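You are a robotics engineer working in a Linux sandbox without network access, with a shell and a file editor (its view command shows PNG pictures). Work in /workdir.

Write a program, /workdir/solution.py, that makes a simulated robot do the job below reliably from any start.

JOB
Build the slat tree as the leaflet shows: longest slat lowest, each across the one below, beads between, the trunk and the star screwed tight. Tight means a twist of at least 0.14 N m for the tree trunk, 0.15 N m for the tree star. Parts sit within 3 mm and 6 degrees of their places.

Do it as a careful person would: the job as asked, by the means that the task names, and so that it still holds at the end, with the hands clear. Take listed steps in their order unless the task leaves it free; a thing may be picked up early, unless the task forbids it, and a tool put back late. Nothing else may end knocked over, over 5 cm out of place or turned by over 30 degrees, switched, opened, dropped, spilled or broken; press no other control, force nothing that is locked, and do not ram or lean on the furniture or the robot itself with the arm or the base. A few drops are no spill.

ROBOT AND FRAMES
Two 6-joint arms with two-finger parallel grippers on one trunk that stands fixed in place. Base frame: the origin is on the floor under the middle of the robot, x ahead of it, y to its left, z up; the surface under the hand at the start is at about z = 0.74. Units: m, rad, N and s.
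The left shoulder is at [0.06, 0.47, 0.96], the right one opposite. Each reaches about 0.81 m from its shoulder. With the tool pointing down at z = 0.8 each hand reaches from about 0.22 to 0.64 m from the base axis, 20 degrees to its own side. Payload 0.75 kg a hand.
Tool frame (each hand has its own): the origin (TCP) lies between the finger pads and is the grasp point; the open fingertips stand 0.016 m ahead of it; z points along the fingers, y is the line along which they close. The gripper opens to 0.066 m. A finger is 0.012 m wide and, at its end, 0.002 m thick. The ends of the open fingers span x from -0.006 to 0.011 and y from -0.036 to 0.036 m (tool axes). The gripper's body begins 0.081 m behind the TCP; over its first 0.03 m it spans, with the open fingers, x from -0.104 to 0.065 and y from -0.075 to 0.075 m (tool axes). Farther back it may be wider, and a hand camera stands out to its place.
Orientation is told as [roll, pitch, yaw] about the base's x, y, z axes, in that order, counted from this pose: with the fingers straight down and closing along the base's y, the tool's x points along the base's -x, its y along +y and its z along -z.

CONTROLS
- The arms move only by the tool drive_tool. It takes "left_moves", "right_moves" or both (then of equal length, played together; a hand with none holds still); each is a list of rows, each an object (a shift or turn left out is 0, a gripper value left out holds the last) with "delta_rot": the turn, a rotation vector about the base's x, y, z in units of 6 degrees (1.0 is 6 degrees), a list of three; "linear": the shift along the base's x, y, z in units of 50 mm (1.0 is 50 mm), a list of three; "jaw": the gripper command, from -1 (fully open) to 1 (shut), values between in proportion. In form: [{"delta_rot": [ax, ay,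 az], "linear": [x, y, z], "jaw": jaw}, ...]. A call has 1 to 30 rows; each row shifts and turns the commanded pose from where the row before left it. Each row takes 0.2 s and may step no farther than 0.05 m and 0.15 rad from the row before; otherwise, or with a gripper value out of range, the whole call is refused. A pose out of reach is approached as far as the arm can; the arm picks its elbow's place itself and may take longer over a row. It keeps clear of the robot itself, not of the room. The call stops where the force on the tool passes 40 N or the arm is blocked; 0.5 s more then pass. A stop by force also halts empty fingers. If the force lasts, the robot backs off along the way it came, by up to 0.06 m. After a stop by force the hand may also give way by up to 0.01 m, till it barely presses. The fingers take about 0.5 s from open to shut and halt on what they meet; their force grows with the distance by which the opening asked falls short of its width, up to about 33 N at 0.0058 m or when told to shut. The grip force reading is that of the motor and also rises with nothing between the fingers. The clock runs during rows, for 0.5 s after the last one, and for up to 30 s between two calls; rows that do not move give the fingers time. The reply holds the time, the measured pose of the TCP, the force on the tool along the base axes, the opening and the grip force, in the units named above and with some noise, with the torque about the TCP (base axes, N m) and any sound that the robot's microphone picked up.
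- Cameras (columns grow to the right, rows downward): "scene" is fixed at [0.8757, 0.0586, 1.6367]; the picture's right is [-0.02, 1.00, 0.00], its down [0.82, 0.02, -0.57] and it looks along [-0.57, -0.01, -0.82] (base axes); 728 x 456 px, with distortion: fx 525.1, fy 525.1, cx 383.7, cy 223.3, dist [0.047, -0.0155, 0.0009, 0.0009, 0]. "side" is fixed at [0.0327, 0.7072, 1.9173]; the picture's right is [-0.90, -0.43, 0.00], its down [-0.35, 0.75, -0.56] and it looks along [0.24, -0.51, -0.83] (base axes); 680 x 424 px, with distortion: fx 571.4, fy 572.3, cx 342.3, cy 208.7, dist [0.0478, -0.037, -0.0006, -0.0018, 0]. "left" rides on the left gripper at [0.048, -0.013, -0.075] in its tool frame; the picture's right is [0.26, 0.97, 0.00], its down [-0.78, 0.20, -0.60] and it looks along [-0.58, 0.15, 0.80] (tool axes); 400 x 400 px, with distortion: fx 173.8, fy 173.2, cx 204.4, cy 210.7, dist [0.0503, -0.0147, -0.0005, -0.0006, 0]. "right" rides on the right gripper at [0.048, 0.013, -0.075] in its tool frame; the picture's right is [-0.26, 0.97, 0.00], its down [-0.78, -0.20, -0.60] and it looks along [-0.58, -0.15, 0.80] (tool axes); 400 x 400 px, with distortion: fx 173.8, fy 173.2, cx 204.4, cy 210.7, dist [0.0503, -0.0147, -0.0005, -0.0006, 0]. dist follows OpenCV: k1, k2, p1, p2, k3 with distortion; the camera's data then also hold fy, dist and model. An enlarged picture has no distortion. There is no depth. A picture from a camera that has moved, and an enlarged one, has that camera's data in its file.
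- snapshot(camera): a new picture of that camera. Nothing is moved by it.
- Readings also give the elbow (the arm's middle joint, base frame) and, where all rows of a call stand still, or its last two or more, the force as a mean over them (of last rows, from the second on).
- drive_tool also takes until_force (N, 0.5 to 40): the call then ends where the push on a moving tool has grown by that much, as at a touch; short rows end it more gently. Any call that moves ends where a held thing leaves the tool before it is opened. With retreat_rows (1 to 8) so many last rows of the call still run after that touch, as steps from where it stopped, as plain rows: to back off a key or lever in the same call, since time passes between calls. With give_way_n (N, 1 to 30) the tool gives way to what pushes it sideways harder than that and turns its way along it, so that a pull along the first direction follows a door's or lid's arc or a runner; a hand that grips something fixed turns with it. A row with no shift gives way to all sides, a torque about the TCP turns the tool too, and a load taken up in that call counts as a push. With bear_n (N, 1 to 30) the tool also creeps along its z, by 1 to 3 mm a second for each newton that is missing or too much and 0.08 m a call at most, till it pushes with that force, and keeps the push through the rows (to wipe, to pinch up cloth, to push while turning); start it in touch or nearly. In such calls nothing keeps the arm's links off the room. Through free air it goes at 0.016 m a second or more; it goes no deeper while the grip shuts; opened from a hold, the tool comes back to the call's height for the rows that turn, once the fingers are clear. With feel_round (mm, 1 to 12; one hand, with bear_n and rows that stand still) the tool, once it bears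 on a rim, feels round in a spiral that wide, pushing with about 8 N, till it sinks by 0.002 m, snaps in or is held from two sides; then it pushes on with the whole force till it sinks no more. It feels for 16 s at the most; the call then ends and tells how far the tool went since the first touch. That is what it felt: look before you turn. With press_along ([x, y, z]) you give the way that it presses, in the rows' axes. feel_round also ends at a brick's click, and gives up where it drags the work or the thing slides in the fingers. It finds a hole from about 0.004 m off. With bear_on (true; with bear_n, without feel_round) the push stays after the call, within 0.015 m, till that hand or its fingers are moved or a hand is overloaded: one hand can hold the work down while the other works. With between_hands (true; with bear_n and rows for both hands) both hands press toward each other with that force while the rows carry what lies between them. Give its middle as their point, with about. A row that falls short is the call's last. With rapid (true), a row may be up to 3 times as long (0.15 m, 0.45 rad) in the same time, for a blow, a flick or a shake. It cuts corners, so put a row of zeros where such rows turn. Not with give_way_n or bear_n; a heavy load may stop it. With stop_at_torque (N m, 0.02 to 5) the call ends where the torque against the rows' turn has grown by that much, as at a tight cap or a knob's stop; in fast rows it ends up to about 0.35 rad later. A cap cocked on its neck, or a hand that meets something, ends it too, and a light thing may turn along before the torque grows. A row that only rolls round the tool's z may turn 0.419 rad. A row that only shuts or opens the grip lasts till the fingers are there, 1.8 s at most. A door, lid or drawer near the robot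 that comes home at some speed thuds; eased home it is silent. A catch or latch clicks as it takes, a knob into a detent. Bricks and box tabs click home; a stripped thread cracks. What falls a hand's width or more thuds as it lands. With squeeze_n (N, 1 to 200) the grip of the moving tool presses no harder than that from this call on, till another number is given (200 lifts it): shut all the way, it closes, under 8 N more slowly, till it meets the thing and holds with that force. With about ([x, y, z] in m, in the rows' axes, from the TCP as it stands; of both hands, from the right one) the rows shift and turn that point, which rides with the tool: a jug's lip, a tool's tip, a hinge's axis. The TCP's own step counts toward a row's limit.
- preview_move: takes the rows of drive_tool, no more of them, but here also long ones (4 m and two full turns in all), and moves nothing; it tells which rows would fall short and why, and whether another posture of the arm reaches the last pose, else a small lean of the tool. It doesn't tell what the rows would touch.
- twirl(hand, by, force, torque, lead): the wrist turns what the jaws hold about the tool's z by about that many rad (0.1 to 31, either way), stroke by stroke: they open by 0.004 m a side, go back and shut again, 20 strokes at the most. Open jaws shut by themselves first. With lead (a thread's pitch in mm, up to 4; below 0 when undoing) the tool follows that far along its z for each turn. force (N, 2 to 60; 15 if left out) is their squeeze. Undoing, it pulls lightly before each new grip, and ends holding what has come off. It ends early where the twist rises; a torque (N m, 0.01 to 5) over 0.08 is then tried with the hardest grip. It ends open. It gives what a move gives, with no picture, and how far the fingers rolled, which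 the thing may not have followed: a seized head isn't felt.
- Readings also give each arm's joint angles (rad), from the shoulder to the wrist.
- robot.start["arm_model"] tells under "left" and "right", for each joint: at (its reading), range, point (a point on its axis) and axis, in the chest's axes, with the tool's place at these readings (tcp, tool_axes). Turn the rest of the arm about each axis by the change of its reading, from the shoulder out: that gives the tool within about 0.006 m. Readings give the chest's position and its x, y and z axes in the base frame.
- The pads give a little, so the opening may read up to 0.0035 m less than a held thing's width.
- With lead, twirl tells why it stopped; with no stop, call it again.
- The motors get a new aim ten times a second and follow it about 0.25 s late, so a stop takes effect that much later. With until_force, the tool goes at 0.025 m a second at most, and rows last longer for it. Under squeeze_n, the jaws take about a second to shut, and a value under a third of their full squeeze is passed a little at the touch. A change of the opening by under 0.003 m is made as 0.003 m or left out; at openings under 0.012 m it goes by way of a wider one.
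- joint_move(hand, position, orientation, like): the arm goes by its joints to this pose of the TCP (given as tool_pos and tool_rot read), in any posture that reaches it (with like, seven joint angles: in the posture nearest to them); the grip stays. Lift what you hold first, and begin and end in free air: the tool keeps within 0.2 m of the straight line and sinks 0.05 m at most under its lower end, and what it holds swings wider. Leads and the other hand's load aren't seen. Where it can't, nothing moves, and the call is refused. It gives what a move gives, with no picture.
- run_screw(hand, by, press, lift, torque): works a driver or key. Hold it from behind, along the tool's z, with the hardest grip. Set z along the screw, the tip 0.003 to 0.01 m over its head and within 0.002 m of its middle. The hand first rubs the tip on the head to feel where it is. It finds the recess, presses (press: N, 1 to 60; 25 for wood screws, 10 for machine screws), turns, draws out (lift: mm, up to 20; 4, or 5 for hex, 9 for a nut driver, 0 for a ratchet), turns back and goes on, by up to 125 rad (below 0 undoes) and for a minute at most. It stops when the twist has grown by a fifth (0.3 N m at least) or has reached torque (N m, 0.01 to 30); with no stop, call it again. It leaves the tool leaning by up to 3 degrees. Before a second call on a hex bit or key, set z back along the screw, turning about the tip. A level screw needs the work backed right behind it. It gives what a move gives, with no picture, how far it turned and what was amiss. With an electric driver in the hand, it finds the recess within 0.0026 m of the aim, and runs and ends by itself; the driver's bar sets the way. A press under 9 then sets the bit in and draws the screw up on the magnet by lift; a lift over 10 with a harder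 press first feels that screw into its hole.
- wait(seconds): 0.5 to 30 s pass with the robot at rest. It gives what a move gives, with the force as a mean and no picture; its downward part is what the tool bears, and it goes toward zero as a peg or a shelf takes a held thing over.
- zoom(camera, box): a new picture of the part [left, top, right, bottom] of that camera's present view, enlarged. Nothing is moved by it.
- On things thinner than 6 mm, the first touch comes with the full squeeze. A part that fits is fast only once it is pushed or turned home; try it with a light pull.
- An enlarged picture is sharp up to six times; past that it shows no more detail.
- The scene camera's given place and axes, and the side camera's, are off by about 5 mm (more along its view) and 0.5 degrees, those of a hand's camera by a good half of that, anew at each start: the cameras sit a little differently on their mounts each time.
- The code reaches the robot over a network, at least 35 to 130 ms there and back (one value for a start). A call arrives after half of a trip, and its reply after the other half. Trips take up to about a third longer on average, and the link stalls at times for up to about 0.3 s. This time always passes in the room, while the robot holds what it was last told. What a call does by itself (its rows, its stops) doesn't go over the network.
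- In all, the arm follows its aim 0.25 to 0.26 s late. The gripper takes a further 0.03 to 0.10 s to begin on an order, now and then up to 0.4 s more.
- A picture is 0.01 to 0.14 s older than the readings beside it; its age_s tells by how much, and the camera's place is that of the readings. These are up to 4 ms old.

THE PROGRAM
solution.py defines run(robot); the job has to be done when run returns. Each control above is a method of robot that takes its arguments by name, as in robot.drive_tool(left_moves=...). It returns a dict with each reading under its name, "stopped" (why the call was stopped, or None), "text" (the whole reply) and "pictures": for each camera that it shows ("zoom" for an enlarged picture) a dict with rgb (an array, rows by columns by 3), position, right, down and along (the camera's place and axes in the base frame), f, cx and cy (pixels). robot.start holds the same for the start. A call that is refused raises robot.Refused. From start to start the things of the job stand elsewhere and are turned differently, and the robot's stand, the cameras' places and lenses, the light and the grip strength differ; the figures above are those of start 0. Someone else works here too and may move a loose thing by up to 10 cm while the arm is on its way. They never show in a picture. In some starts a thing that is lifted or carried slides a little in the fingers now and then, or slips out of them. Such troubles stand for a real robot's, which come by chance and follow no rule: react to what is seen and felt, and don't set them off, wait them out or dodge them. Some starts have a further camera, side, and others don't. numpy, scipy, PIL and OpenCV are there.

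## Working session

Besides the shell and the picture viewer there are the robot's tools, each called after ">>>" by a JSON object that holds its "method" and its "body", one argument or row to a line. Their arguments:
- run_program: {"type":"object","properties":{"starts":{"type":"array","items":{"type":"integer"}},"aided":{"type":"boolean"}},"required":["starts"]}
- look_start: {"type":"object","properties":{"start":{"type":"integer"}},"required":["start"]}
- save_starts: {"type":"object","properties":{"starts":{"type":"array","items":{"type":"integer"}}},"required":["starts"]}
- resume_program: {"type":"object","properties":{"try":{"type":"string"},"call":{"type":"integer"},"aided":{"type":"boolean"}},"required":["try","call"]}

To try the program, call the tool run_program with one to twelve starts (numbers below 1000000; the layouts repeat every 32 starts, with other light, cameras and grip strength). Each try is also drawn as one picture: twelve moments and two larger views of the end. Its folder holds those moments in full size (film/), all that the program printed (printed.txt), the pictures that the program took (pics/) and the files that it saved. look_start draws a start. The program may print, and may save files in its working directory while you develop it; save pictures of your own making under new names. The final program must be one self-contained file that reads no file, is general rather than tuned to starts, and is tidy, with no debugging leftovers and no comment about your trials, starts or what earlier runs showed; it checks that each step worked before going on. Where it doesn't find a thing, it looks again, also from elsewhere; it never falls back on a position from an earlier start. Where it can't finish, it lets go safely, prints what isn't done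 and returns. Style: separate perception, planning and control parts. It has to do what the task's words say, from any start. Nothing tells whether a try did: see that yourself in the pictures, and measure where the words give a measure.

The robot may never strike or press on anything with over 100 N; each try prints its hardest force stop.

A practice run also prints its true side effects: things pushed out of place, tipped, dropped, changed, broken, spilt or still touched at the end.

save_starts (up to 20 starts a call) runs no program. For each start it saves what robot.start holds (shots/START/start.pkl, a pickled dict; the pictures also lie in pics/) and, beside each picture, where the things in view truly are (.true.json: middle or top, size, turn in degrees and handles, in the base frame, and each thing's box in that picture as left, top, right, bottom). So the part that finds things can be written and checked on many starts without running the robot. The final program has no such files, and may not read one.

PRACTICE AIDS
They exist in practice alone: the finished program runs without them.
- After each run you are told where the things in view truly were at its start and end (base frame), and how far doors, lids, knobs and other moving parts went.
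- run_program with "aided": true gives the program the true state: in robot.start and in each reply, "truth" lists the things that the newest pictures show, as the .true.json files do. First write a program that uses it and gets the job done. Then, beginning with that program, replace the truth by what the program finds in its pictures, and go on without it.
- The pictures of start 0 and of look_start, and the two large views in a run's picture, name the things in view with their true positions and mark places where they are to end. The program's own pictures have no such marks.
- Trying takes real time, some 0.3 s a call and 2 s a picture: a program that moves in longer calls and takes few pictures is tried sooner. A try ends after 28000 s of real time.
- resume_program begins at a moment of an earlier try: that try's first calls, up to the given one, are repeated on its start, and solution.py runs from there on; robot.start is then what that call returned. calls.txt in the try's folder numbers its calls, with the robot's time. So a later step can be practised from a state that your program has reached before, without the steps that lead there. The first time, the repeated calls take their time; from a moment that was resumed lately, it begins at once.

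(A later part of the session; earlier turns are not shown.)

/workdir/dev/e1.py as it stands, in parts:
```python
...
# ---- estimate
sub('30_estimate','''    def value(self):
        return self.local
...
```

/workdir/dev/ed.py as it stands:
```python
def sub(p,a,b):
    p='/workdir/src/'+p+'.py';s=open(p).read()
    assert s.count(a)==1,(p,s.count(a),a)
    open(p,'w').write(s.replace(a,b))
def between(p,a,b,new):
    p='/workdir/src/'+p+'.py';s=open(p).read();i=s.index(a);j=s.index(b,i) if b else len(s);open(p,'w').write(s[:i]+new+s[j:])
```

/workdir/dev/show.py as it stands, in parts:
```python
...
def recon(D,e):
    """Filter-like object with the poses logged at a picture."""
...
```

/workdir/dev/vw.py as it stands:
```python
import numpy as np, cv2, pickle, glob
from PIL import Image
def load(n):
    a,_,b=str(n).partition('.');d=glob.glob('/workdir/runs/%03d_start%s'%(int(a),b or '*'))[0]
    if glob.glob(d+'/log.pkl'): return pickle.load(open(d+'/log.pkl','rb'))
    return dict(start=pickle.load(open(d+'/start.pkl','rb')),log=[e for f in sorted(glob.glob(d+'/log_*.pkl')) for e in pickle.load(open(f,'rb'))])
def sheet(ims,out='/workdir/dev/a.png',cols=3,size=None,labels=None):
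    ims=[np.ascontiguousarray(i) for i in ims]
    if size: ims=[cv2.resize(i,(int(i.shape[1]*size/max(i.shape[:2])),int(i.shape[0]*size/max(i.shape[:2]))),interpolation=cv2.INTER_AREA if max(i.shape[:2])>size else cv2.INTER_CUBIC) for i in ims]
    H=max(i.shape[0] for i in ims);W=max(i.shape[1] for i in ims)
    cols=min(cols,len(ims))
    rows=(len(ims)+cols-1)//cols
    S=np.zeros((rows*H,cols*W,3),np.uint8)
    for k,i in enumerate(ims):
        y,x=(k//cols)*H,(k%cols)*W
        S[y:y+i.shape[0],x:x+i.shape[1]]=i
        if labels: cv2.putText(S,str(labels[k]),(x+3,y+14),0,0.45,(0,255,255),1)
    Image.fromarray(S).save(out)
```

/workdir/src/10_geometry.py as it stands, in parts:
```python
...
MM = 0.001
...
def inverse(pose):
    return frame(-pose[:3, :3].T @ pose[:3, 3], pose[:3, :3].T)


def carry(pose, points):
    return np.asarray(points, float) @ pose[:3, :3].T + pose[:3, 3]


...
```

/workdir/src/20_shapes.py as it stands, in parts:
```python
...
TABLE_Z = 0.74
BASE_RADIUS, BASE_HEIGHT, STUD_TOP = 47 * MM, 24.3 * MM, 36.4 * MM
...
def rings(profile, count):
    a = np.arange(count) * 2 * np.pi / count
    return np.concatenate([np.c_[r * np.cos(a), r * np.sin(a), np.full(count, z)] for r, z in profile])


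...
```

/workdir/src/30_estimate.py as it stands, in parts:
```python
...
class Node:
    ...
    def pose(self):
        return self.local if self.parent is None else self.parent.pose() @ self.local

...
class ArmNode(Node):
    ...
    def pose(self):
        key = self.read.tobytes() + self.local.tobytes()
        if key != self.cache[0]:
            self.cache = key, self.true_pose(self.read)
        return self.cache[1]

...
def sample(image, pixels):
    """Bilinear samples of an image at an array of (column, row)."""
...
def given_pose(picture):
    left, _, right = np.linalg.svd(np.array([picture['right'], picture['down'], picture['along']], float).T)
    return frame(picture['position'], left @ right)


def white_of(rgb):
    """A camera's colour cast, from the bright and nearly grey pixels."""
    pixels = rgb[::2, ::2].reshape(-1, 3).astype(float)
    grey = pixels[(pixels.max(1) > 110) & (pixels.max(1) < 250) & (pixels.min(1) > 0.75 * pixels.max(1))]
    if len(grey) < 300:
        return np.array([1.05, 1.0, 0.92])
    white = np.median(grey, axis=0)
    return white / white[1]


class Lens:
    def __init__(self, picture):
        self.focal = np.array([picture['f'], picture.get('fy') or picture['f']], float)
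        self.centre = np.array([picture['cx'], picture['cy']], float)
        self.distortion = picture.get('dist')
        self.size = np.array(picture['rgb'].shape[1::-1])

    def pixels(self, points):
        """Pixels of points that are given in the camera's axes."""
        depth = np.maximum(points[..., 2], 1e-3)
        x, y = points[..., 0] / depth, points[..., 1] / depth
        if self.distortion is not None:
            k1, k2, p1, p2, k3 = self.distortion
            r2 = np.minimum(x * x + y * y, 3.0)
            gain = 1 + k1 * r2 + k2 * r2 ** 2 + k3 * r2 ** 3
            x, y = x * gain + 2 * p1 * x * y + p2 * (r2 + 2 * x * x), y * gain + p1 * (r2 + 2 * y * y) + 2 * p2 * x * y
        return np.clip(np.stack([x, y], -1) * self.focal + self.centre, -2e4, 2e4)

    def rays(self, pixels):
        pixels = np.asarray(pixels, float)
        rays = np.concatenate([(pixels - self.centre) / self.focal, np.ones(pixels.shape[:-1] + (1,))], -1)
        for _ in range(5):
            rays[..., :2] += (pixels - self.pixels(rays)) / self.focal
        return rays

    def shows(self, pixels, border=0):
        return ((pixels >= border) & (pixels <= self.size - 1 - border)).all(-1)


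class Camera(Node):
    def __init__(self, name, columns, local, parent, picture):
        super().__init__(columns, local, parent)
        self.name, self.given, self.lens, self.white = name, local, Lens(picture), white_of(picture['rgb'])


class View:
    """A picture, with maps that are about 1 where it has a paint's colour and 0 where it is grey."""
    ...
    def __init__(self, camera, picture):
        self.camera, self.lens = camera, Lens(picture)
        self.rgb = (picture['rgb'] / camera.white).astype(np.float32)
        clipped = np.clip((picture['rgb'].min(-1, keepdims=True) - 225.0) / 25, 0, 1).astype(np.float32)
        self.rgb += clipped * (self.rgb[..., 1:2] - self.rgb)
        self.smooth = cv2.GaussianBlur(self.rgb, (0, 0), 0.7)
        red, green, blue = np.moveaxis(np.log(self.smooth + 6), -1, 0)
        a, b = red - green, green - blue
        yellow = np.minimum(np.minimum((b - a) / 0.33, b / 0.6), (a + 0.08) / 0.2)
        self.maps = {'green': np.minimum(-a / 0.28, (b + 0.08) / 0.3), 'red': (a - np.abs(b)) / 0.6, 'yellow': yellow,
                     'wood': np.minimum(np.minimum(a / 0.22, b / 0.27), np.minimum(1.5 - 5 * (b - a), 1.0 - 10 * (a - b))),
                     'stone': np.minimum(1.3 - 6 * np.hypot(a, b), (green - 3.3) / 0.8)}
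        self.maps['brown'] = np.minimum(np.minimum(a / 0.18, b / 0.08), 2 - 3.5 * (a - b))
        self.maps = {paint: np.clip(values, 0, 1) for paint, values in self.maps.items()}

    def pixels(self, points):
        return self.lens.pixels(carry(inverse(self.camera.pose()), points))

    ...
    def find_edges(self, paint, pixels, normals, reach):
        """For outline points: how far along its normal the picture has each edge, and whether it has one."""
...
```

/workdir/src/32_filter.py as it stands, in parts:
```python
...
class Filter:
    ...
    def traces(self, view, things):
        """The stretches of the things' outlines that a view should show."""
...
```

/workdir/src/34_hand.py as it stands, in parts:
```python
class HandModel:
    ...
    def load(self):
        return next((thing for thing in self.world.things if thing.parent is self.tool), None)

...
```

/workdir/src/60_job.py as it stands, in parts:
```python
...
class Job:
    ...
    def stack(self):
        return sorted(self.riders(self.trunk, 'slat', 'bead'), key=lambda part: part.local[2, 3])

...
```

```bash
cd /workdir; cat dev/lib.py | head -60; cat > dev/wb.py <<'E'
from lib import *
import pickle,glob
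import importlib.util
for f in sorted(glob.glob('/workdir/runs/03[0-3]_start*/start.pkl')):
    S=pickle.load(open(f,'rb'))
    S=S.get('start',S) if 'pictures' not in S else S
    out=[]
    for n,p in S['pictures'].items():
        w=white_of(p['rgb']); out.append('%s %.2f %.2f'%(n[:2],w[0],w[2]))
    print(f.split('/')[-2],' | '.join(out))
E
python dev/wb.py
```

```text
import glob,pickle,sys,numpy as np,cv2
from vw import load,sheet
for _f in sorted(glob.glob('/workdir/src/[1-6]*.py')): exec(compile(open(_f).read(),_f,'exec'))
np.set_printoptions(precision=2,suppress=True,linewidth=200)
def overlay(W,view,things=None,scale=1,fingers=False,gamma=0.75):
    im=(255*np.clip(view.rgb/255,0,1)**gamma).astype(np.uint8)
    if scale!=1: im=cv2.resize(im,None,fx=scale,fy=scale,interpolation=cv2.INTER_CUBIC)
    im=np.ascontiguousarray(im)
    def dot(p,c): cv2.circle(im,tuple(int(v) for v in np.round((p+.5)*scale-.5)),1 if scale>1 or view.lens.focal[0]>400 else 0,c,-1)
    for t in W.traces(view,W.things if things is None else things):
        for p in view.pixels(carry(t.thing.pose(),t.points)): dot(p,(255,0,255) if t.piece.paint!='red' else (0,255,255))
    if fingers:
        for h in W.hands:
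            for f in h.fingers:
                for s in f.solids:
                    for p in view.pixels(carry(f.pose(),outline(view,f,s)[0])): dot(p,(255,255,0))
    return im
def from_truth(W,truth,flat=0.4,yaw=0.4):
    for t in truth:
        n=t['name'];z=TABLE_Z;L=0
        if n=='tree slat': L=t['size'][0];k,sh='slat',slat_shape(L)
        elif n=='barrel bead': k,sh='bead',bead_shape()
        elif n=='cast stone base': k,sh='base',base_shape()
        elif n=='tree trunk': k,sh,z='trunk',trunk_shape(),TABLE_Z+TRUNK_SEAT
        elif n=='tree star': k,sh,z='star',star_shape(),TABLE_Z+STAR_SEAT
        elif n=='trunk holder': k,sh='holder',holder_shape()
        else: continue
        W.enter(Thing(k,sh,W.allot(spread(flat,yaw,0.05,0.03)),frame(t['centre'][:2]+[z],turn_z(t['yaw']*DEG)),None,L))
030_start110 sc 1.08 0.90 | ri 1.10 0.89 | le 1.06 0.92 | si 1.02 0.92
030_start111 sc 1.09 0.87 | ri 1.07 0.87 | le 1.08 0.85 | si 1.06 0.87
030_start112 sc 1.03 0.95 | ri 1.03 0.96 | le 1.02 0.95 | si 1.01 0.94
030_start113 sc 1.03 0.94 | ri 1.05 0.94 | le 1.03 0.94 | si 1.00 0.96
030_start114 sc 1.03 0.97 | ri 1.11 0.92 | le 0.98 1.01 | si 1.03 0.98
030_start115 sc 1.03 0.93 | ri 1.03 0.93 | le 1.03 0.94 | si 1.09 0.90
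030_start116 sc 1.02 0.94 | ri 1.01 0.96 | le 1.02 0.93 | si 1.04 0.94
030_start117 sc 1.03 0.94 | ri 1.06 0.92 | le 1.03 0.94 | si 1.03 0.95
030_start118 sc 1.05 0.91 | ri 1.01 0.92 | le 1.06 0.91 | si 1.07 0.91
030_start119 sc 1.07 0.88 | ri 1.09 0.86 | le 1.06 0.87 | si 0.99 0.97
030_start120 sc 1.00 0.96 | ri 1.00 0.93 | le 1.02 0.94 | si 1.03 0.94
030_start121 sc 1.04 0.93 | ri 1.08 0.89 | le 0.99 0.93 | si 1.06 0.91
031_start111 sc 1.09 0.87 | ri 1.07 0.87 | le 1.08 0.85 | si 1.06 0.87
031_start12 sc 1.07 0.92 | ri 1.10 0.89 | le 1.00 0.94 | si 1.06 0.91
031_start20 sc 1.09 0.85 | ri 1.11 0.87 | le 1.09 0.87 | si 1.10 0.88
031_start27 sc 1.05 0.92 | ri 1.01 0.91 | le 1.01 0.92 | si 1.07 0.89
031_start30 sc 1.10 0.90 | ri 1.01 0.95 | le 1.06 0.91 | si 1.06 0.93
031_start7 sc 1.01 0.94 | ri 1.02 0.94 | le 1.03 0.87 | si 1.01 0.96
032_start122 sc 1.08 0.90 | ri 1.08 0.90 | le 1.08 0.91
032_start123 sc 1.11 0.87 | ri 1.01 0.91 | le 1.04 0.91
032_start124 sc 1.03 0.94 | ri 1.02 0.94 | le 1.05 0.93
032_start125 sc 1.07 0.89 | ri 1.07 0.90 | le 1.04 0.91
032_start126 sc 1.03 0.90 | ri 1.05 0.89 | le 1.10 0.84
032_start127 sc 1.07 0.89 | ri 1.09 0.87 | le 1.06 0.88
032_start128 sc 1.13 0.87 | ri 1.11 0.90 | le 1.06 0.91
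032_start129 sc 1.04 0.94 | ri 1.04 0.96 | le 1.04 0.96
032_start130 sc 1.06 0.90 | ri 1.08 0.89 | le 1.06 0.93
032_start131 sc 1.03 0.90 | ri 1.02 0.92 | le 1.09 0.88
032_start132 sc 1.08 0.96 | ri 1.07 0.94 | le 1.04 0.95
032_start133 sc 1.04 0.92 | ri 1.05 0.92 | le 1.00 0.94
033_start134 sc 1.02 0.93 | ri 1.00 0.94 | le 1.03 0.95 | si 1.03 0.93
033_start135 sc 1.02 0.91 | ri 1.03 0.90 | le 1.06 0.90 | si 1.07 0.90
033_start136 sc 1.03 0.93 | ri 1.06 0.90 | le 1.06 0.91 | si 1.04 0.94
033_start137 sc 1.07 0.90 | ri 1.05 0.91 | le 1.09 0.88 | si 1.03 0.93
033_start138 sc 1.10 0.86 | ri 1.05 0.89 | le 1.04 0.90 | si 1.05 0.90
033_start139 sc 1.03 0.92 | ri 1.00 0.94 | le 1.02 0.93 | si 1.05 0.90
033_start140 sc 1.03 0.96 | ri 1.00 0.99 | le 1.01 0.98 | si 1.02 0.98
033_start141 sc 1.05 0.87 | ri 1.06 0.89 | le 1.08 0.90 | si 1.07 0.89
033_start142 sc 1.04 0.94 | ri 0.98 0.95 | le 1.04 0.94 | si 1.00 0.92
033_start143 sc 1.01 0.98 | ri 1.06 0.94 | le 0.97 1.00 | si 1.03 0.96
033_start144 sc 1.11 0.88 | ri 1.05 0.92 | le 0.98 0.95 | si 1.04 0.93
033_start145 sc 1.05 0.90 | ri 1.05 0.90 | le 1.06 0.88 | si 1.09 0.87
```

```bash
cd /workdir; cat > dev/wb2.py <<'E'
from lib import *
import pickle,glob
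ims=[];L=[]
for r in ['033_start144','032_start123','033_start142','030_start114']:
    S=pickle.load(open('/workdir/runs/%s/start.pkl'%r,'rb'))
    for n,p in S['pictures'].items():
        ims.append(p['rgb']);L.append(r+n)
    if len(S['pictures'])==3: ims.append(p['rgb']*0);L.append('')
sheet(ims,cols=4,size=300,labels=L)
E
python dev/wb2.py
```

```text
(no output)
```

View /workdir/dev/a.png

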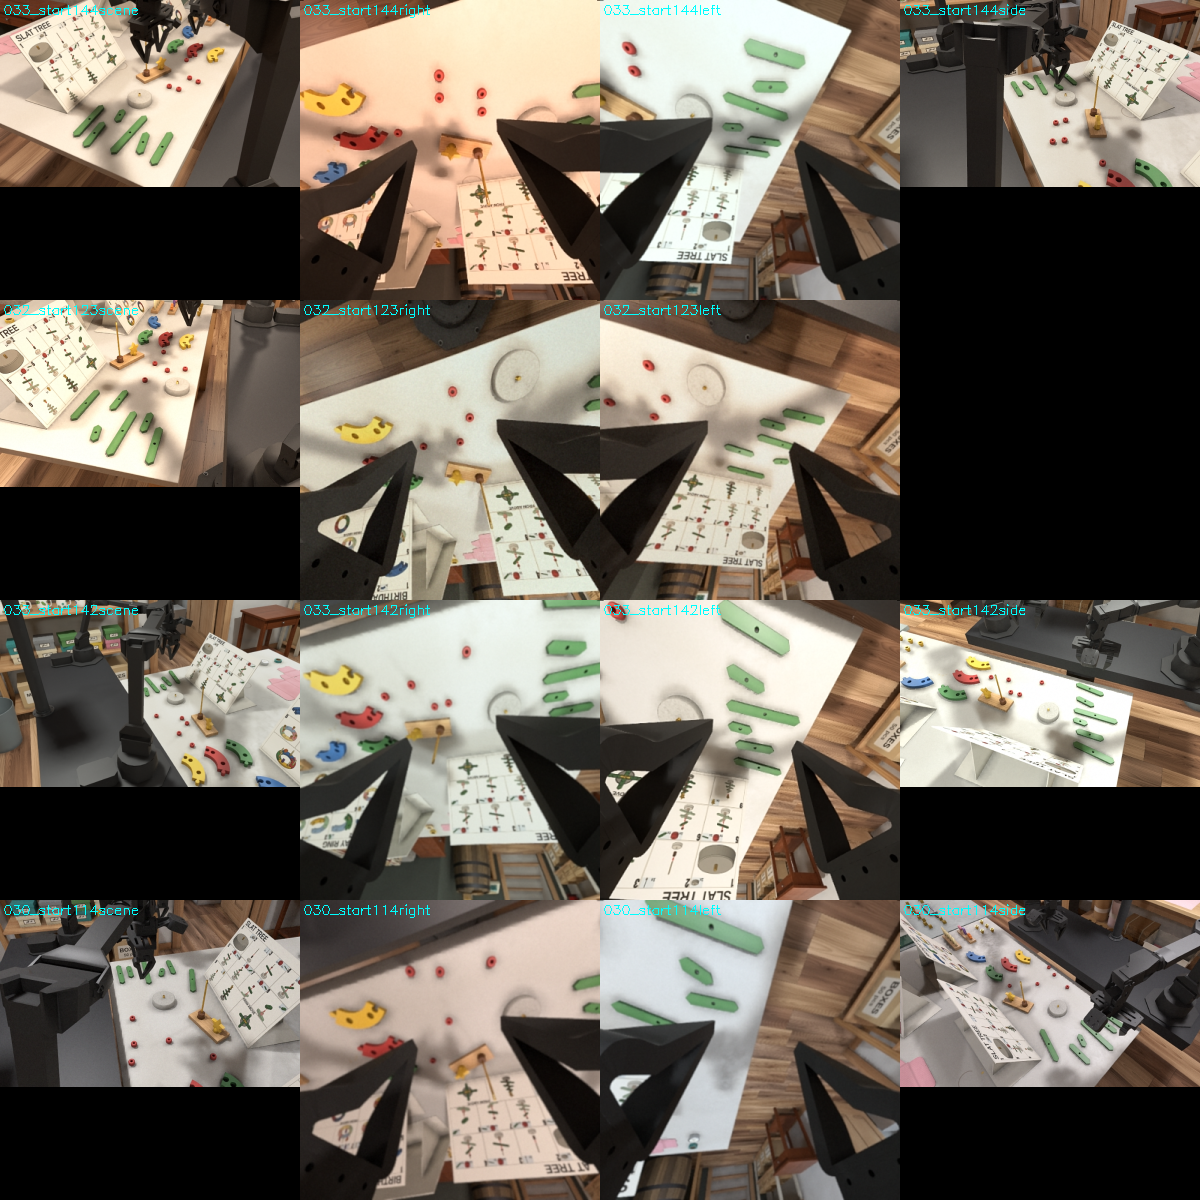

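```bash
cd /workdir; rm -rf runs/033_*/pics; cat dev/vw.py | head -40; cat dev/show.py | head -40; ls runs/033_start144 | head -30; du -sh runs/033_start144; ls -d runs/*/ | wc -l; for d in runs/*/; do [ -f $d/log_00.pkl ] && echo -n "$(basename $d) "; done
```

```text
import numpy as np, cv2, pickle, glob
from PIL import Image
def load(n):
    a,_,b=str(n).partition('.');d=glob.glob('/workdir/runs/%03d_start%s'%(int(a),b or '*'))[0]
    if glob.glob(d+'/log.pkl'): return pickle.load(open(d+'/log.pkl','rb'))
    return dict(start=pickle.load(open(d+'/start.pkl','rb')),log=[e for f in sorted(glob.glob(d+'/log_*.pkl')) for e in pickle.load(open(f,'rb'))])
def sheet(ims,out='/workdir/dev/a.png',cols=3,size=None,labels=None):
    ims=[np.ascontiguousarray(i) for i in ims]
    if size: ims=[cv2.resize(i,(int(i.shape[1]*size/max(i.shape[:2])),int(i.shape[0]*size/max(i.shape[:2]))),interpolation=cv2.INTER_AREA if max(i.shape[:2])>size else cv2.INTER_CUBIC) for i in ims]
    H=max(i.shape[0] for i in ims);W=max(i.shape[1] for i in ims)
    cols=min(cols,len(ims))
    rows=(len(ims)+cols-1)//cols
    S=np.zeros((rows*H,cols*W,3),np.uint8)
    for k,i in enumerate(ims):
        y,x=(k//cols)*H,(k%cols)*W
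        S[y:y+i.shape[0],x:x+i.shape[1]]=i
        if labels: cv2.putText(S,str(labels[k]),(x+3,y+14),0,0.45,(0,255,255),1)
    Image.fromarray(S).save(out)
from lib import *
def recon(D,e):
    """Filter-like object with the poses logged at a picture."""
    W=Filter();shp=dict(bead=bead_shape,base=base_shape,trunk=trunk_shape,star=star_shape,holder=holder_shape)
    for k,L,p in e['things']: W.things.append(Thing(k,slat_shape(L) if k=='slat' else shp[k](),None,p,None,L))
    c=Camera(e['cam'],None,e['campose'],None,e['pic']);c.white=e['white']
    class H: pass
    for p,g in e['tools']:
        h=H();h.tool=None;h.fingers=[Thing('finger',finger_shape(s),None,p@frame((0,s*g/2,0))) for s in(-1,1)];W.hands.append(h)
    return W,View(c,e['pic'])
if __name__=='__main__':
    D=load(sys.argv[1]);tags=sys.argv[2].split(',');P=[e for e in D['log'] if e['kind']=='pic' and 'things' in e and (e['tag'] in tags or str(e['n']) in tags)]
    ims=[]
    for e in P:
        W,v=recon(D,e);ims.append(overlay(W,v,things=[] if 'raw' in sys.argv else None,fingers='f' in sys.argv))
    print(len(ims));sheet(ims,size=int(__import__('os').environ.get('S',330)),cols=int(sys.argv[3]) if len(sys.argv)>3 else 4,labels=['%s %s %d'%(e['cam'],e['tag'],e['n']) for e in P])
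calls.txt
film
film.png
log_00.pkl
log_01.pkl
log_02.pkl
log_03.pkl
printed.txt
solution.py
start.pkl
state_0000.pkl
state_0028.pkl
state_0033.pkl
state_0041.pkl
state_0121.pkl
state_0157.pkl
state_0170.pkl
state_0190.pkl
state_0203.pkl
state_0223.pkl
state_0236.pkl
state_0256.pkl
state_0269.pkl
state_0289.pkl
state_0302.pkl
state_0322.pkl
state_0335.pkl
state_0356.pkl
state_0369.pkl
trace.txt
132M	runs/033_start144
136
021_start32 021_start33 021_start37 021_start47 021_start48 021_start55 021_start59 021_start61 022_start32 022_start33 022_start35 022_start36 022_start37 022_start38 022_start39 022_start40 022_start41 022_start42 022_start43 022_start44 023_start19 024_start37 024_start39 024_start40 024_start42 024_start43 024_start44 025_start45 025_start46 025_start49 025_start50 025_start51 025_start52 025_start53 025_start54 025_start56 025_start57 025_start58 025_start60 026_start50 026_start52 026_start56 026_start57 026_start60 026_start62 026_start63 026_start64 026_start65 026_start67 026_start68 026_start69 027_start52 027_start65 027_start66 027_start69 027_start70 027_start71 027_start72 027_start73 027_start74 027_start75 027_start76 027_start77 029_start100 029_start101 029_start102 029_start103 029_start104 029_start105 029_start106 029_start107 029_start108 029_start109 029_start66 029_start98 030_start110 030_start111 030_start112 030_start113 030_start114 030_start115 030_start116 030_start117 030_start118 030_start119 030_start120 030_start121 031_start111 031_start12 031_start20 031_start27 031_start30 031_start7 032_start122 032_start123 032_start124 032_start125 032_start126 032_start127 032_start128 032_start129 032_start130 032_start131 032_start132 032_start133 033_start134 033_start135 033_start136 033_start137 033_start138 033_start139 033_start140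 033_start141 033_start142 033_start143 033_start144 033_start145 
```

```bash
cd /workdir; cat > dev/wb3.py <<'E'
from lib import *
import pickle,glob,os
out={}
for d in sorted(glob.glob('/workdir/runs/*_start*'),reverse=True):
    st=int(d.split('start')[-1])
    if st in out or not os.path.exists(d+'/log_00.pkl') or not os.path.exists(d+'/start.pkl'): continue
    S=pickle.load(open(d+'/start.pkl','rb'))
    if 'pictures' not in S or len(S['pictures'])<3: continue
    rec={n:[] for n in S['pictures']};early={n:[] for n in S['pictures']}
    for f in sorted(glob.glob(d+'/log_*.pkl'))[:2]:
        for e in pickle.load(open(f,'rb')):
            if e['kind']!='pic' or 'things' not in e: continue
            if e['cam'] in early and len(early[e['cam']])<3 and e['pic'].get('dist') is not None: early[e['cam']].append(e['pic'])
            for k,L,p in e['things']:
                if k=='base':
                    pts=carry(p,rings([(20*MM,BASE_HEIGHT),(28*MM,BASE_HEIGHT),(36*MM,BASE_HEIGHT)],16))
                    lens=Lens(e['pic']);seen=carry(inverse(e['campose']),pts);px=lens.pixels(seen)
                    ok=lens.shows(px,2)&(seen[:,2]>0.03)
                    if ok.sum()>30:
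                        c=sample(cv2.GaussianBlur(e['pic']['rgb'].astype(np.float32),(0,0),1),px[ok])
                        c=c[c[:,1]>70]
                        if len(c)>25: rec[e['cam']].append(np.median(c,0))
    out[st]=dict(pics=S['pictures'],stone=rec,early=early)
pickle.dump(out,open('/workdir/dev/white.pkl','wb'))
print(len(out))
E
time python dev/wb3.py
```

```text
98
real	0m21.641s
user	0m10.384s
sys	0m4.686s
```

```bash
cd /workdir; cat > dev/wb4.py <<'E'
from lib import *
import pickle
D=pickle.load(open('/workdir/dev/white.pkl','rb'))
def ab(c):
    l=np.log(np.asarray(c,float)+6);return np.stack([l[...,0]-l[...,1],l[...,1]-l[...,2]],-1)
def white2(picture):
    grid=np.stack(np.meshgrid(np.arange(0.22,0.62,0.004),np.arange(-0.35,0.35,0.004),[TABLE_Z]),-1).reshape(-1,3)
    lens=Lens(picture);px=lens.pixels(carry(inverse(given_pose(picture)),grid))
    c=sample(picture['rgb'].astype(np.float32),px[lens.shows(px)])
    c=c[(c.max(1)>80)&(c.max(1)<250)&(c.min(1)>0.6*c.max(1))]
    if len(c)<50: return np.array([1.05,1,.92]),len(c)
    return np.median(c/c[:,1:2],0),len(c)
R=[]
for st,d in sorted(D.items()):
    for n,p in d['pics'].items():
        s=np.array(d['stone'][n])
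        if len(s)==0: continue
        s=s[s.max(1)<250]
        if len(s)<2: continue
        w1=white_of(p['rgb']);w2,cnt=white2(p)
        r1=np.median(ab(s/w1),0);r2=np.median(ab(s/w2),0)
        R.append((st,n,*r1,*r2,cnt,*w1[::2],*w2[::2],*ab(s).std(0)))
A=np.array([r[2:] for r in R])
print(len(A),'mean',A[:,:4].mean(0),'std',A[:,:4].std(0))
np.set_printoptions(precision=3)
for k in np.argsort(-np.hypot(A[:,0],A[:,1]))[:14]: print(R[k][:2],A[k])
print()
for k in np.argsort(-np.hypot(A[:,2],A[:,3]))[:14]: print(R[k][:2],A[k])
print(np.sort(A[:,4])[:20])
E
python dev/wb4.py
```

```text
354 mean [0.   0.   0.01 0.  ] std [0.01 0.01 0.01 0.01]
(144, 'right') [   0.189    0.106   -0.012   -0.002 2362.       1.05     0.92     1.292    0.822    0.004    0.002]
(123, 'left') [    0.049     0.018     0.024     0.009 10002.        1.042     0.907     1.069     0.898     0.008     0.004]
(65, 'left') [   0.039    0.028    0.04     0.012 9515.       1.038    0.915    1.038    0.9      0.012    0.013]
(65, 'right') [    0.037     0.023     0.028     0.02  10000.        1.055     0.89      1.064     0.887     0.005     0.002]
(20, 'side') [   0.03     0.028   -0.006   -0.003 5180.       1.096    0.878    1.137    0.851    0.009    0.017]
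(66, 'side') [   0.023    0.029   -0.001    0.004 7800.       1.007    0.96     1.031    0.935    0.012    0.008]
(12, 'left') [   0.029    0.02     0.03     0.011 9196.       1.004    0.944    1.003    0.935    0.017    0.011]
(68, 'side') [   -0.011    -0.033    -0.004    -0.013 10820.        1.052     0.938     1.044     0.958     0.001     0.002]
(123, 'right') [   0.031    0.016    0.022    0.013 9262.       1.014    0.91     1.024    0.907    0.006    0.005]
(74, 'left') [   0.026    0.023    0.023    0.003 9962.       1.055    0.912    1.058    0.894    0.013    0.017]
(110, 'left') [   0.019    0.027    0.019    0.013 9609.       1.058    0.924    1.058    0.912    0.005    0.007]
(45, 'side') [   -0.03      0.01      0.007     0.006 13210.        1.066     0.929     1.027     0.925     0.001     0.002]
(59, 'left') [   0.027    0.015    0.028    0.017 8325.       1.055    0.931    1.054    0.933    0.018    0.012]
(50, 'side') [   -0.013    -0.027    -0.01     -0.015 11253.        1.059     0.876     1.056     0.887     0.004     0.028]

(65, 'left') [   0.039    0.028    0.04     0.012 9515.       1.038    0.915    1.038    0.9      0.012    0.013]
(111, 'scene') [    0.015     0.011     0.025     0.025 12473.        1.089     0.866     1.077     0.879     0.003     0.001]
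(65, 'right') [    0.037     0.023     0.028     0.02  10000.        1.055     0.89      1.064     0.887     0.005     0.002]
(59, 'left') [   0.027    0.015    0.028    0.017 8325.       1.055    0.931    1.054    0.933    0.018    0.012]
(20, 'left') [   0.006   -0.015   -0.004   -0.033 4368.       1.092    0.869    1.104    0.853    0.009    0.003]
(12, 'left') [   0.029    0.02     0.03     0.011 9196.       1.004    0.944    1.003    0.935    0.017    0.011]
(105, 'side') [    0.021     0.021     0.023     0.021 11821.        1.113     0.881     1.112     0.881     0.004     0.006]
(126, 'right') [   0.013    0.006    0.021    0.019 8495.       1.049    0.888    1.04     0.899    0.007    0.006]
(75, 'right') [   0.016    0.021    0.015    0.022 7089.       1.058    0.898    1.058    0.899    0.008    0.008]
(51, 'left') [  -0.001   -0.021    0.      -0.026 3605.       1.056    0.858    1.054    0.854    0.015    0.011]
(123, 'left') [    0.049     0.018     0.024     0.009 10002.        1.042     0.907     1.069     0.898     0.008     0.004]
(52, 'right') [    0.018     0.022     0.015     0.02  11095.        1.028     0.915     1.031     0.914     0.008     0.012]
(123, 'right') [   0.031    0.016    0.022    0.013 9262.       1.014    0.91     1.024    0.907    0.006    0.005]
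(12, 'side') [    0.006     0.001     0.023     0.009 13762.        1.057     0.914     1.039     0.921     0.022     0.008]
[1978. 1992. 2362. 2363. 2508. 3236. 3467. 3483. 3605. 3792. 3895. 3931. 3934. 3955. 3964. 3972. 4284. 4337. 4367. 4368.]
```

```bash
cd /workdir; rm -rf dev/src_bak7; cp -r src dev/src_bak7; cat > dev/wb5.py <<'E'
from lib import *
import pickle
D=pickle.load(open('/workdir/dev/white.pkl','rb'))
for st,n in ((144,'right'),(144,'left'),(142,'side'),(20,'left')):
    im=D[st]['pics'][n]['rgb'].reshape(-1,3).astype(float)
    print(st,n)
    for g in range(100,256,14):
        s=im[(abs(im[:,1]-g)<1.5)&(im[:,2]>0.7*g)]
        if len(s)>20: print('  ',g,len(s),np.median(s,0),np.median(s,0)/g, 'p10 R',np.percentile(s[:,0],10))
E
python dev/wb5.py; grep -n "ZONE\b" src/*.py | head; cat src/10_geometry.py | head -60
```

```text
144 right
   100 644 [152. 100.  76.] [1.52 1.   0.76] p10 R 133.0
   114 672 [163. 114.  90.] [1.43 1.   0.79] p10 R 142.10000000000002
   128 820 [168. 128. 102.] [1.31 1.   0.8 ] p10 R 163.0
   142 617 [185. 142. 116.] [1.3  1.   0.82] p10 R 177.0
   156 606 [202. 156. 128.] [1.29 1.   0.82] p10 R 192.0
   170 973 [220. 170. 140.] [1.29 1.   0.82] p10 R 214.0
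   184 1270 [236. 184. 153.] [1.28 1.   0.83] p10 R 229.0
   198 1856 [251. 198. 164.] [1.27 1.   0.83] p10 R 247.0
   212 2444 [255. 212. 176.] [1.2  1.   0.83] p10 R 253.0
   226 7342 [255. 226. 190.] [1.13 1.   0.84] p10 R 254.0
   240 5349 [255. 240. 205.] [1.06 1.   0.85] p10 R 254.0
144 left
   100 1741 [129. 100.  78.] [1.29 1.   0.78] p10 R 104.0
   114 1428 [144. 114.  89.] [1.26 1.   0.78] p10 R 115.0
   128 1060 [160. 128.  98.] [1.25 1.   0.77] p10 R 128.0
   142 1008 [165. 142. 113.] [1.16 1.   0.8 ] p10 R 139.0
   156 1194 [159. 156. 143.] [1.02 1.   0.92] p10 R 154.0
   170 806 [171. 170. 160.] [1.01 1.   0.94] p10 R 153.0
   184 423 [183. 184. 171.] [0.99 1.   0.93] p10 R 147.2
   198 617 [194. 198. 182.] [0.98 1.   0.92] p10 R 148.0
   212 614 [210. 212. 201.] [0.99 1.   0.95] p10 R 203.0
   226 1100 [222. 226. 215.] [0.98 1.   0.95] p10 R 219.0
   240 1940 [234. 240. 232.] [0.97 1.   0.97] p10 R 232.0
   254 18292 [245. 255. 251.] [0.96 1.   0.99] p10 R 243.0
142 side
   100 3452 [102. 100.  93.] [1.02 1.   0.93] p10 R 98.0
   114 2093 [130. 114.  96.] [1.14 1.   0.84] p10 R 118.0
   128 1350 [137.  128.  112.5] [1.07 1.   0.88] p10 R 129.0
   142 1401 [150. 142. 126.] [1.06 1.   0.89] p10 R 142.0
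   156 1588 [161. 156. 139.] [1.03 1.   0.89] p10 R 154.0
   170 2317 [173. 170. 156.] [1.02 1.   0.92] p10 R 158.0
   184 2287 [188. 184. 170.] [1.02 1.   0.92] p10 R 184.0
   198 3938 [200. 198. 183.] [1.01 1.   0.92] p10 R 198.0
   212 1564 [215. 212. 197.] [1.01 1.   0.93] p10 R 180.0
   226 2149 [228. 226. 211.] [1.01 1.   0.93] p10 R 186.0
   240 6099 [241. 240. 226.] [1.   1.   0.94] p10 R 239.0
   254 41760 [255. 255. 253.] [1. 1. 1.] p10 R 254.0
20 left
   100 365 [127. 100.  82.] [1.27 1.   0.82] p10 R 111.0
   114 293 [155. 114.  92.] [1.36 1.   0.81] p10 R 127.0
   128 457 [154. 128. 104.] [1.2  1.   0.81] p10 R 140.6
   142 552 [178.5 142.  111. ] [1.26 1.   0.78] p10 R 154.0
   156 629 [196. 156. 123.] [1.26 1.   0.79] p10 R 167.8
   170 693 [193. 170. 141.] [1.14 1.   0.83] p10 R 182.0
   184 595 [208. 184. 156.] [1.13 1.   0.85] p10 R 194.0
   198 769 [222. 198. 171.] [1.12 1.   0.86] p10 R 195.0
   212 773 [236. 212. 184.] [1.11 1.   0.87] p10 R 211.2
   226 945 [248. 226. 198.] [1.1  1.   0.88] p10 R 235.0
   240 1141 [254. 240. 213.] [1.06 1.   0.89] p10 R 248.0
   254 47405 [255. 255. 248.] [1.   1.   0.98] p10 R 253.0
src/36_scene.py:8:ZONE = np.array([[0.13, -0.42], [0.80, 0.42]])      # the part of the room that is searched
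src/36_scene.py:44:            and (blob.middle > ZONE[0]).all() and (blob.middle < ZONE[1]).all()]
src/36_scene.py:81:    grid = np.stack(np.meshgrid(*[np.arange(*ends, step) for ends in ZONE.T], indexing='ij'), -1)
src/36_scene.py:282:        grid = np.stack(np.meshgrid(*[np.arange(*ends, 8 * MM) for ends in ZONE.T], [TABLE_Z + 8 * MM]), -1).reshape(-1, 3)
"""Builds the slat tree: trunk on the base, six crossed slats with beads between, star on top.

Parts of this file:
  geometry    rigid motions and the arms' kinematics
  shapes      models of the kit's parts and of the hands
  perception  one filter that fits those models to pictures; it also calibrates arms and cameras
  planning    clearances, grasps, places and paths
  control     moving and gripping with a soft, sticky arm
  job         the leaflet's steps, each with its check
"""
from collections import Counter
from functools import partial

import cv2
import numpy as np
from scipy.sparse.csgraph import dijkstra
from scipy.spatial import ConvexHull
from scipy.spatial.distance import cdist
from scipy.spatial.transform import Rotation

# ======================================================================================
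# Geometry
# ======================================================================================

MM = 0.001
DEG = np.pi / 180
UP = np.array([0.0, 0.0, 1.0])
POINTING_DOWN = np.diag([-1.0, 1.0, -1.0])


def norm(v):
    return float(np.linalg.norm(v))


def unit(v):
    return np.asarray(v, float) / max(norm(v), 1e-12)


def wrap(angle, period=2 * np.pi):
    return (angle + period / 2) % period - period / 2


def turn(vector):
    return Rotation.from_rotvec(vector).as_matrix()


def turn_vector(matrix):
    return Rotation.from_matrix(matrix).as_rotvec()


def turn_x(a):
    return np.array([[1, 0, 0], [0, np.cos(a), -np.sin(a)], [0, np.sin(a), np.cos(a)]])


def turn_y(a):
    return np.array([[np.cos(a), 0, np.sin(a)], [0, 1, 0], [-np.sin(a), 0, np.cos(a)]])


def turn_z(a):
    return np.array([[np.cos(a), -np.sin(a), 0], [np.sin(a), np.cos(a), 0], [0, 0, 1]])
```

```bash
cd /workdir; cat > dev/e.py <<'E'
from ed import *
between('30_estimate','def white_of(rgb):','class Lens:','''def white_of(picture):
    """A camera's colour cast, from the table, which is grey."""
    table = np.stack(np.meshgrid(np.arange(0.22, 0.62, 4 * MM), np.arange(-0.35, 0.35, 4 * MM), [TABLE_Z]), -1).reshape(-1, 3)
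    lens = Lens(picture)
    pixels = lens.pixels(carry(inverse(given_pose(picture)), table))
    colours = sample(picture['rgb'].astype(np.float32), pixels[lens.shows(pixels)])
    grey = colours[(colours.max(1) > 80) & (colours.max(1) < 250) & (colours.min(1) > 0.5 * colours.max(1))]
    return np.median(grey / grey[:, 1:2], axis=0) if len(grey) > 100 else np.array([1.05, 1.0, 0.92])


''')
sub('30_estimate',"white_of(picture['rgb'])","white_of(picture)")
sub('30_estimate','''        clipped = np.clip((picture['rgb'].min(-1, keepdims=True) - 225.0) / 25, 0, 1).astype(np.float32)
        self.rgb += clipped * (self.rgb[..., 1:2] - self.rgb)
''','''        clipped = np.clip((picture['rgb'].astype(np.float32) - 240) / 10, 0, 1)     # taken to be as bright as the other channels
        self.rgb += clipped * (self.rgb.max(-1, keepdims=True) - self.rgb)
''')
E
cat dev/ed.py; python dev/e.py; grep -n "def white_of" -A14 src/30_estimate.py; python - <<'E'
import re
s=open('/workdir/dev/wb4.py').read()
s=s.replace("w1=white_of(p['rgb'])","w1=white_of(p)")
open('/workdir/dev/wb4.py','w').write(s)
E
python dev/wb4.py | head -12
```

```text
def sub(p,a,b):
    p='/workdir/src/'+p+'.py';s=open(p).read()
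    assert s.count(a)==1,(p,s.count(a),a)
    open(p,'w').write(s.replace(a,b))
def between(p,a,b,new):
    p='/workdir/src/'+p+'.py';s=open(p).read();i=s.index(a);j=s.index(b,i) if b else len(s);open(p,'w').write(s[:i]+new+s[j:])
128:def white_of(picture):
129-    """A camera's colour cast, from the table, which is grey."""
130-    table = np.stack(np.meshgrid(np.arange(0.22, 0.62, 4 * MM), np.arange(-0.35, 0.35, 4 * MM), [TABLE_Z]), -1).reshape(-1, 3)
131-    lens = Lens(picture)
132-    pixels = lens.pixels(carry(inverse(given_pose(picture)), table))
133-    colours = sample(picture['rgb'].astype(np.float32), pixels[lens.shows(pixels)])
134-    grey = colours[(colours.max(1) > 80) & (colours.max(1) < 250) & (colours.min(1) > 0.5 * colours.max(1))]
135-    return np.median(grey / grey[:, 1:2], axis=0) if len(grey) > 100 else np.array([1.05, 1.0, 0.92])
136-
137-
138-class Lens:
139-    def __init__(self, picture):
140-        self.focal = np.array([picture['f'], picture.get('fy') or picture['f']], float)
141-        self.centre = np.array([picture['cx'], picture['cy']], float)
142-        self.distortion = picture.get('dist')
354 mean [0.   0.   0.01 0.  ] std [0.01 0.01 0.01 0.01]
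(65, 'left') [   0.039    0.011    0.04     0.012 9515.       1.038    0.9      1.038    0.9      0.012    0.013]
(51, 'left') [  -0.003   -0.037    0.      -0.026 3605.       1.058    0.844    1.054    0.854    0.015    0.011]
(20, 'left') [  -0.003   -0.035   -0.004   -0.033 4368.       1.103    0.851    1.104    0.853    0.009    0.003]
(65, 'right') [    0.028     0.019     0.028     0.02  10000.        1.064     0.887     1.064     0.887     0.005     0.002]
(111, 'scene') [    0.025     0.023     0.025     0.025 12473.        1.077     0.877     1.077     0.879     0.003     0.001]
(98, 'left') [  -0.006   -0.032   -0.003   -0.023 5150.       1.071    0.896    1.068    0.905    0.003    0.003]
(59, 'left') [   0.027    0.017    0.028    0.017 8325.       1.055    0.932    1.054    0.933    0.018    0.012]
(105, 'side') [    0.023     0.02      0.023     0.021 11821.        1.111     0.88      1.112     0.881     0.004     0.006]
(142, 'side') [  -0.009   -0.028   -0.005   -0.011 7416.       1.016    0.906    1.012    0.923    0.006    0.005]
(7, 'scene') [  -0.019   -0.021   -0.015   -0.012 6052.       1.014    0.929    1.009    0.939    0.002    0.001]
(71, 'right') [  -0.024   -0.015   -0.019   -0.011 1992.       1.096    0.892    1.09     0.896    0.008    0.007]
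```

```bash
cd /workdir; cat > dev/wb6.py <<'E'
from lib import *
import pickle
D=pickle.load(open('/workdir/dev/white.pkl','rb'))
def ab(c):
    l=np.log(np.asarray(c,float)+6);return np.stack([l[...,0]-l[...,1],l[...,1]-l[...,2]],-1)
def cols(picture):
    grid=np.stack(np.meshgrid(np.arange(0.22,0.62,0.004),np.arange(-0.35,0.35,0.004),[TABLE_Z]),-1).reshape(-1,3)
    lens=Lens(picture);px=lens.pixels(carry(inverse(given_pose(picture)),grid))
    return sample(picture['rgb'].astype(np.float32),px[lens.shows(px)])
def w(c,lo,ratio,mode):
    c=c[(c.max(1)>lo)&(c.max(1)<250)&(c.min(1)>ratio*c.max(1))];r=c/c[:,1:2]
    m=np.median(r,0)
    for t in mode: m=np.median(r[np.abs(r-m).max(1)<t],0)
    return m
V=[(80,.5,()),(80,.6,()),(120,.5,()),(140,.5,()),(80,.5,(.1,.06)),(120,.5,(.1,.06)),(140,.55,())]
R=[]
for st,d in sorted(D.items()):
    for n,p in d['pics'].items():
        s=np.array(d['stone'][n])
        if len(s)==0: continue
        s=s[s.max(1)<250]
        if len(s)<2: continue
        c=cols(p);R.append([np.median(ab(s/w(c,*v)),0) for v in V])
R=np.array(R);np.set_printoptions(precision=4)
for k,v in enumerate(V): print(v,np.nanmean(R[:,k],0),np.nanstd(R[:,k],0),np.nanmax(np.hypot(*R[:,k].T)),np.isnan(R[:,k]).sum())
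E
python dev/wb6.py 2>&1 | grep -v Warn
```

```text
(80, 0.5, ()) [0.0041 0.0019] [0.0078 0.0077] 0.040930321408515054 0
(80, 0.6, ()) [0.005  0.0034] [0.0076 0.0068] 0.04139811503335765 0
(120, 0.5, ()) [0.0046 0.0032] [0.0077 0.0074] 0.042583976227611446 0
(140, 0.5, ()) [0.0051 0.0044] [0.0077 0.0072] 0.04484091369553465 0
(80, 0.5, (0.1, 0.06)) [0.0045 0.0063] [0.0075 0.0065] 0.046838661140514326 0
(120, 0.5, (0.1, 0.06)) [0.0048 0.0064] [0.0075 0.0066] 0.046944818637910266 0
(140, 0.55, ()) [0.0055 0.0048] [0.0076 0.007 ] 0.045283462218439284 0
```

```bash
cd /workdir; cat > dev/wb7.py <<'E'
from lib import *
from show import recon
import pickle,glob,os,collections
old={}
for f in sorted(glob.glob('/workdir/dev/src_bak7/[1-3]*.py')): exec(compile(open(f).read(),f,'exec'),old)
res=collections.defaultdict(list)
rng=np.random.default_rng(0)
for d in sorted(glob.glob('/workdir/runs/03[023]_start*')):
    S=pickle.load(open(d+'/start.pkl','rb'));whites={n:white_of(p) for n,p in S['pictures'].items()}
    P=[e for f in sorted(glob.glob(d+'/log_*.pkl'))[::3] for e in pickle.load(open(f,'rb')) if e['kind']=='pic' and 'things' in e and (e['pic']['rgb'].max(-1)>245).mean()>0.08]
    for k in rng.permutation(len(P))[:14]:
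        e=P[k];W,v=recon(None,e)
        for h in W.hands: h.body_balls=lambda q:np.zeros((1,4));h.arm=type('A',(),{'read':None})
        vo=old['View'](v.camera,e['pic']);v.camera.white=whites[e['cam']];vn=View(v.camera,e['pic'])
        for t in W.traces(vn,W.things):
            if len(t.points)<8: continue
            px=vn.pixels(carry(t.thing.pose(),t.points));r=[]
            for V in (vo,vn):
                off,fo=V.find_edges(t.piece.paint,px,t.normals,np.full(len(px),4.0))
                r.append((fo&(abs(off)<2)).mean())
            res[(t.thing.kind,t.piece.paint,'144' if '144' in d else '')].append(r)
for k,r in sorted(res.items()):
    r=np.array(r);print(k,len(r),r.mean(0),'worse',(r[:,1]<r[:,0]-0.15).sum(),'better',(r[:,1]>r[:,0]+0.15).sum())
E
time python dev/wb7.py
```

```text
('base', 'stone', '') 476 [0.89 0.9 ] worse 0 better 0
('base', 'stone', '144') 15 [0.5  0.96] worse 0 better 7
('base', 'yellow', '') 59 [0.99 0.99] worse 0 better 0
('base', 'yellow', '144') 4 [0.91 0.89] worse 0 better 0
('bead', 'hole', '') 103 [0.95 0.95] worse 0 better 0
('bead', 'hole', '144') 4 [0.7 0.7] worse 0 better 0
('bead', 'red', '') 772 [0.98 0.98] worse 0 better 0
('bead', 'red', '144') 36 [0.99 1.  ] worse 0 better 0
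('holder', 'wood', '') 307 [0.95 0.95] worse 0 better 0
('holder', 'wood', '144') 10 [0.87 0.95] worse 0 better 2
('slat', 'green', '') 2014 [0.97 0.97] worse 1 better 1
('slat', 'green', '144') 67 [0.91 0.98] worse 0 better 11
('slat', 'hole', '') 39 [0.88 0.88] worse 0 better 0
('star', 'yellow', '') 540 [0.89 0.89] worse 1 better 12
('star', 'yellow', '144') 28 [0.89 0.88] worse 4 better 1
('trunk', 'brown', '') 168 [0.92 0.92] worse 1 better 0
('trunk', 'brown', '144') 14 [0.99 0.96] worse 1 better 0
('trunk', 'yellow', '') 162 [0.91 0.91] worse 1 better 1
('trunk', 'yellow', '144') 5 [1. 1.] worse 0 better 0
real	1m0.979s
user	0m51.086s
sys	0m1.807s
```

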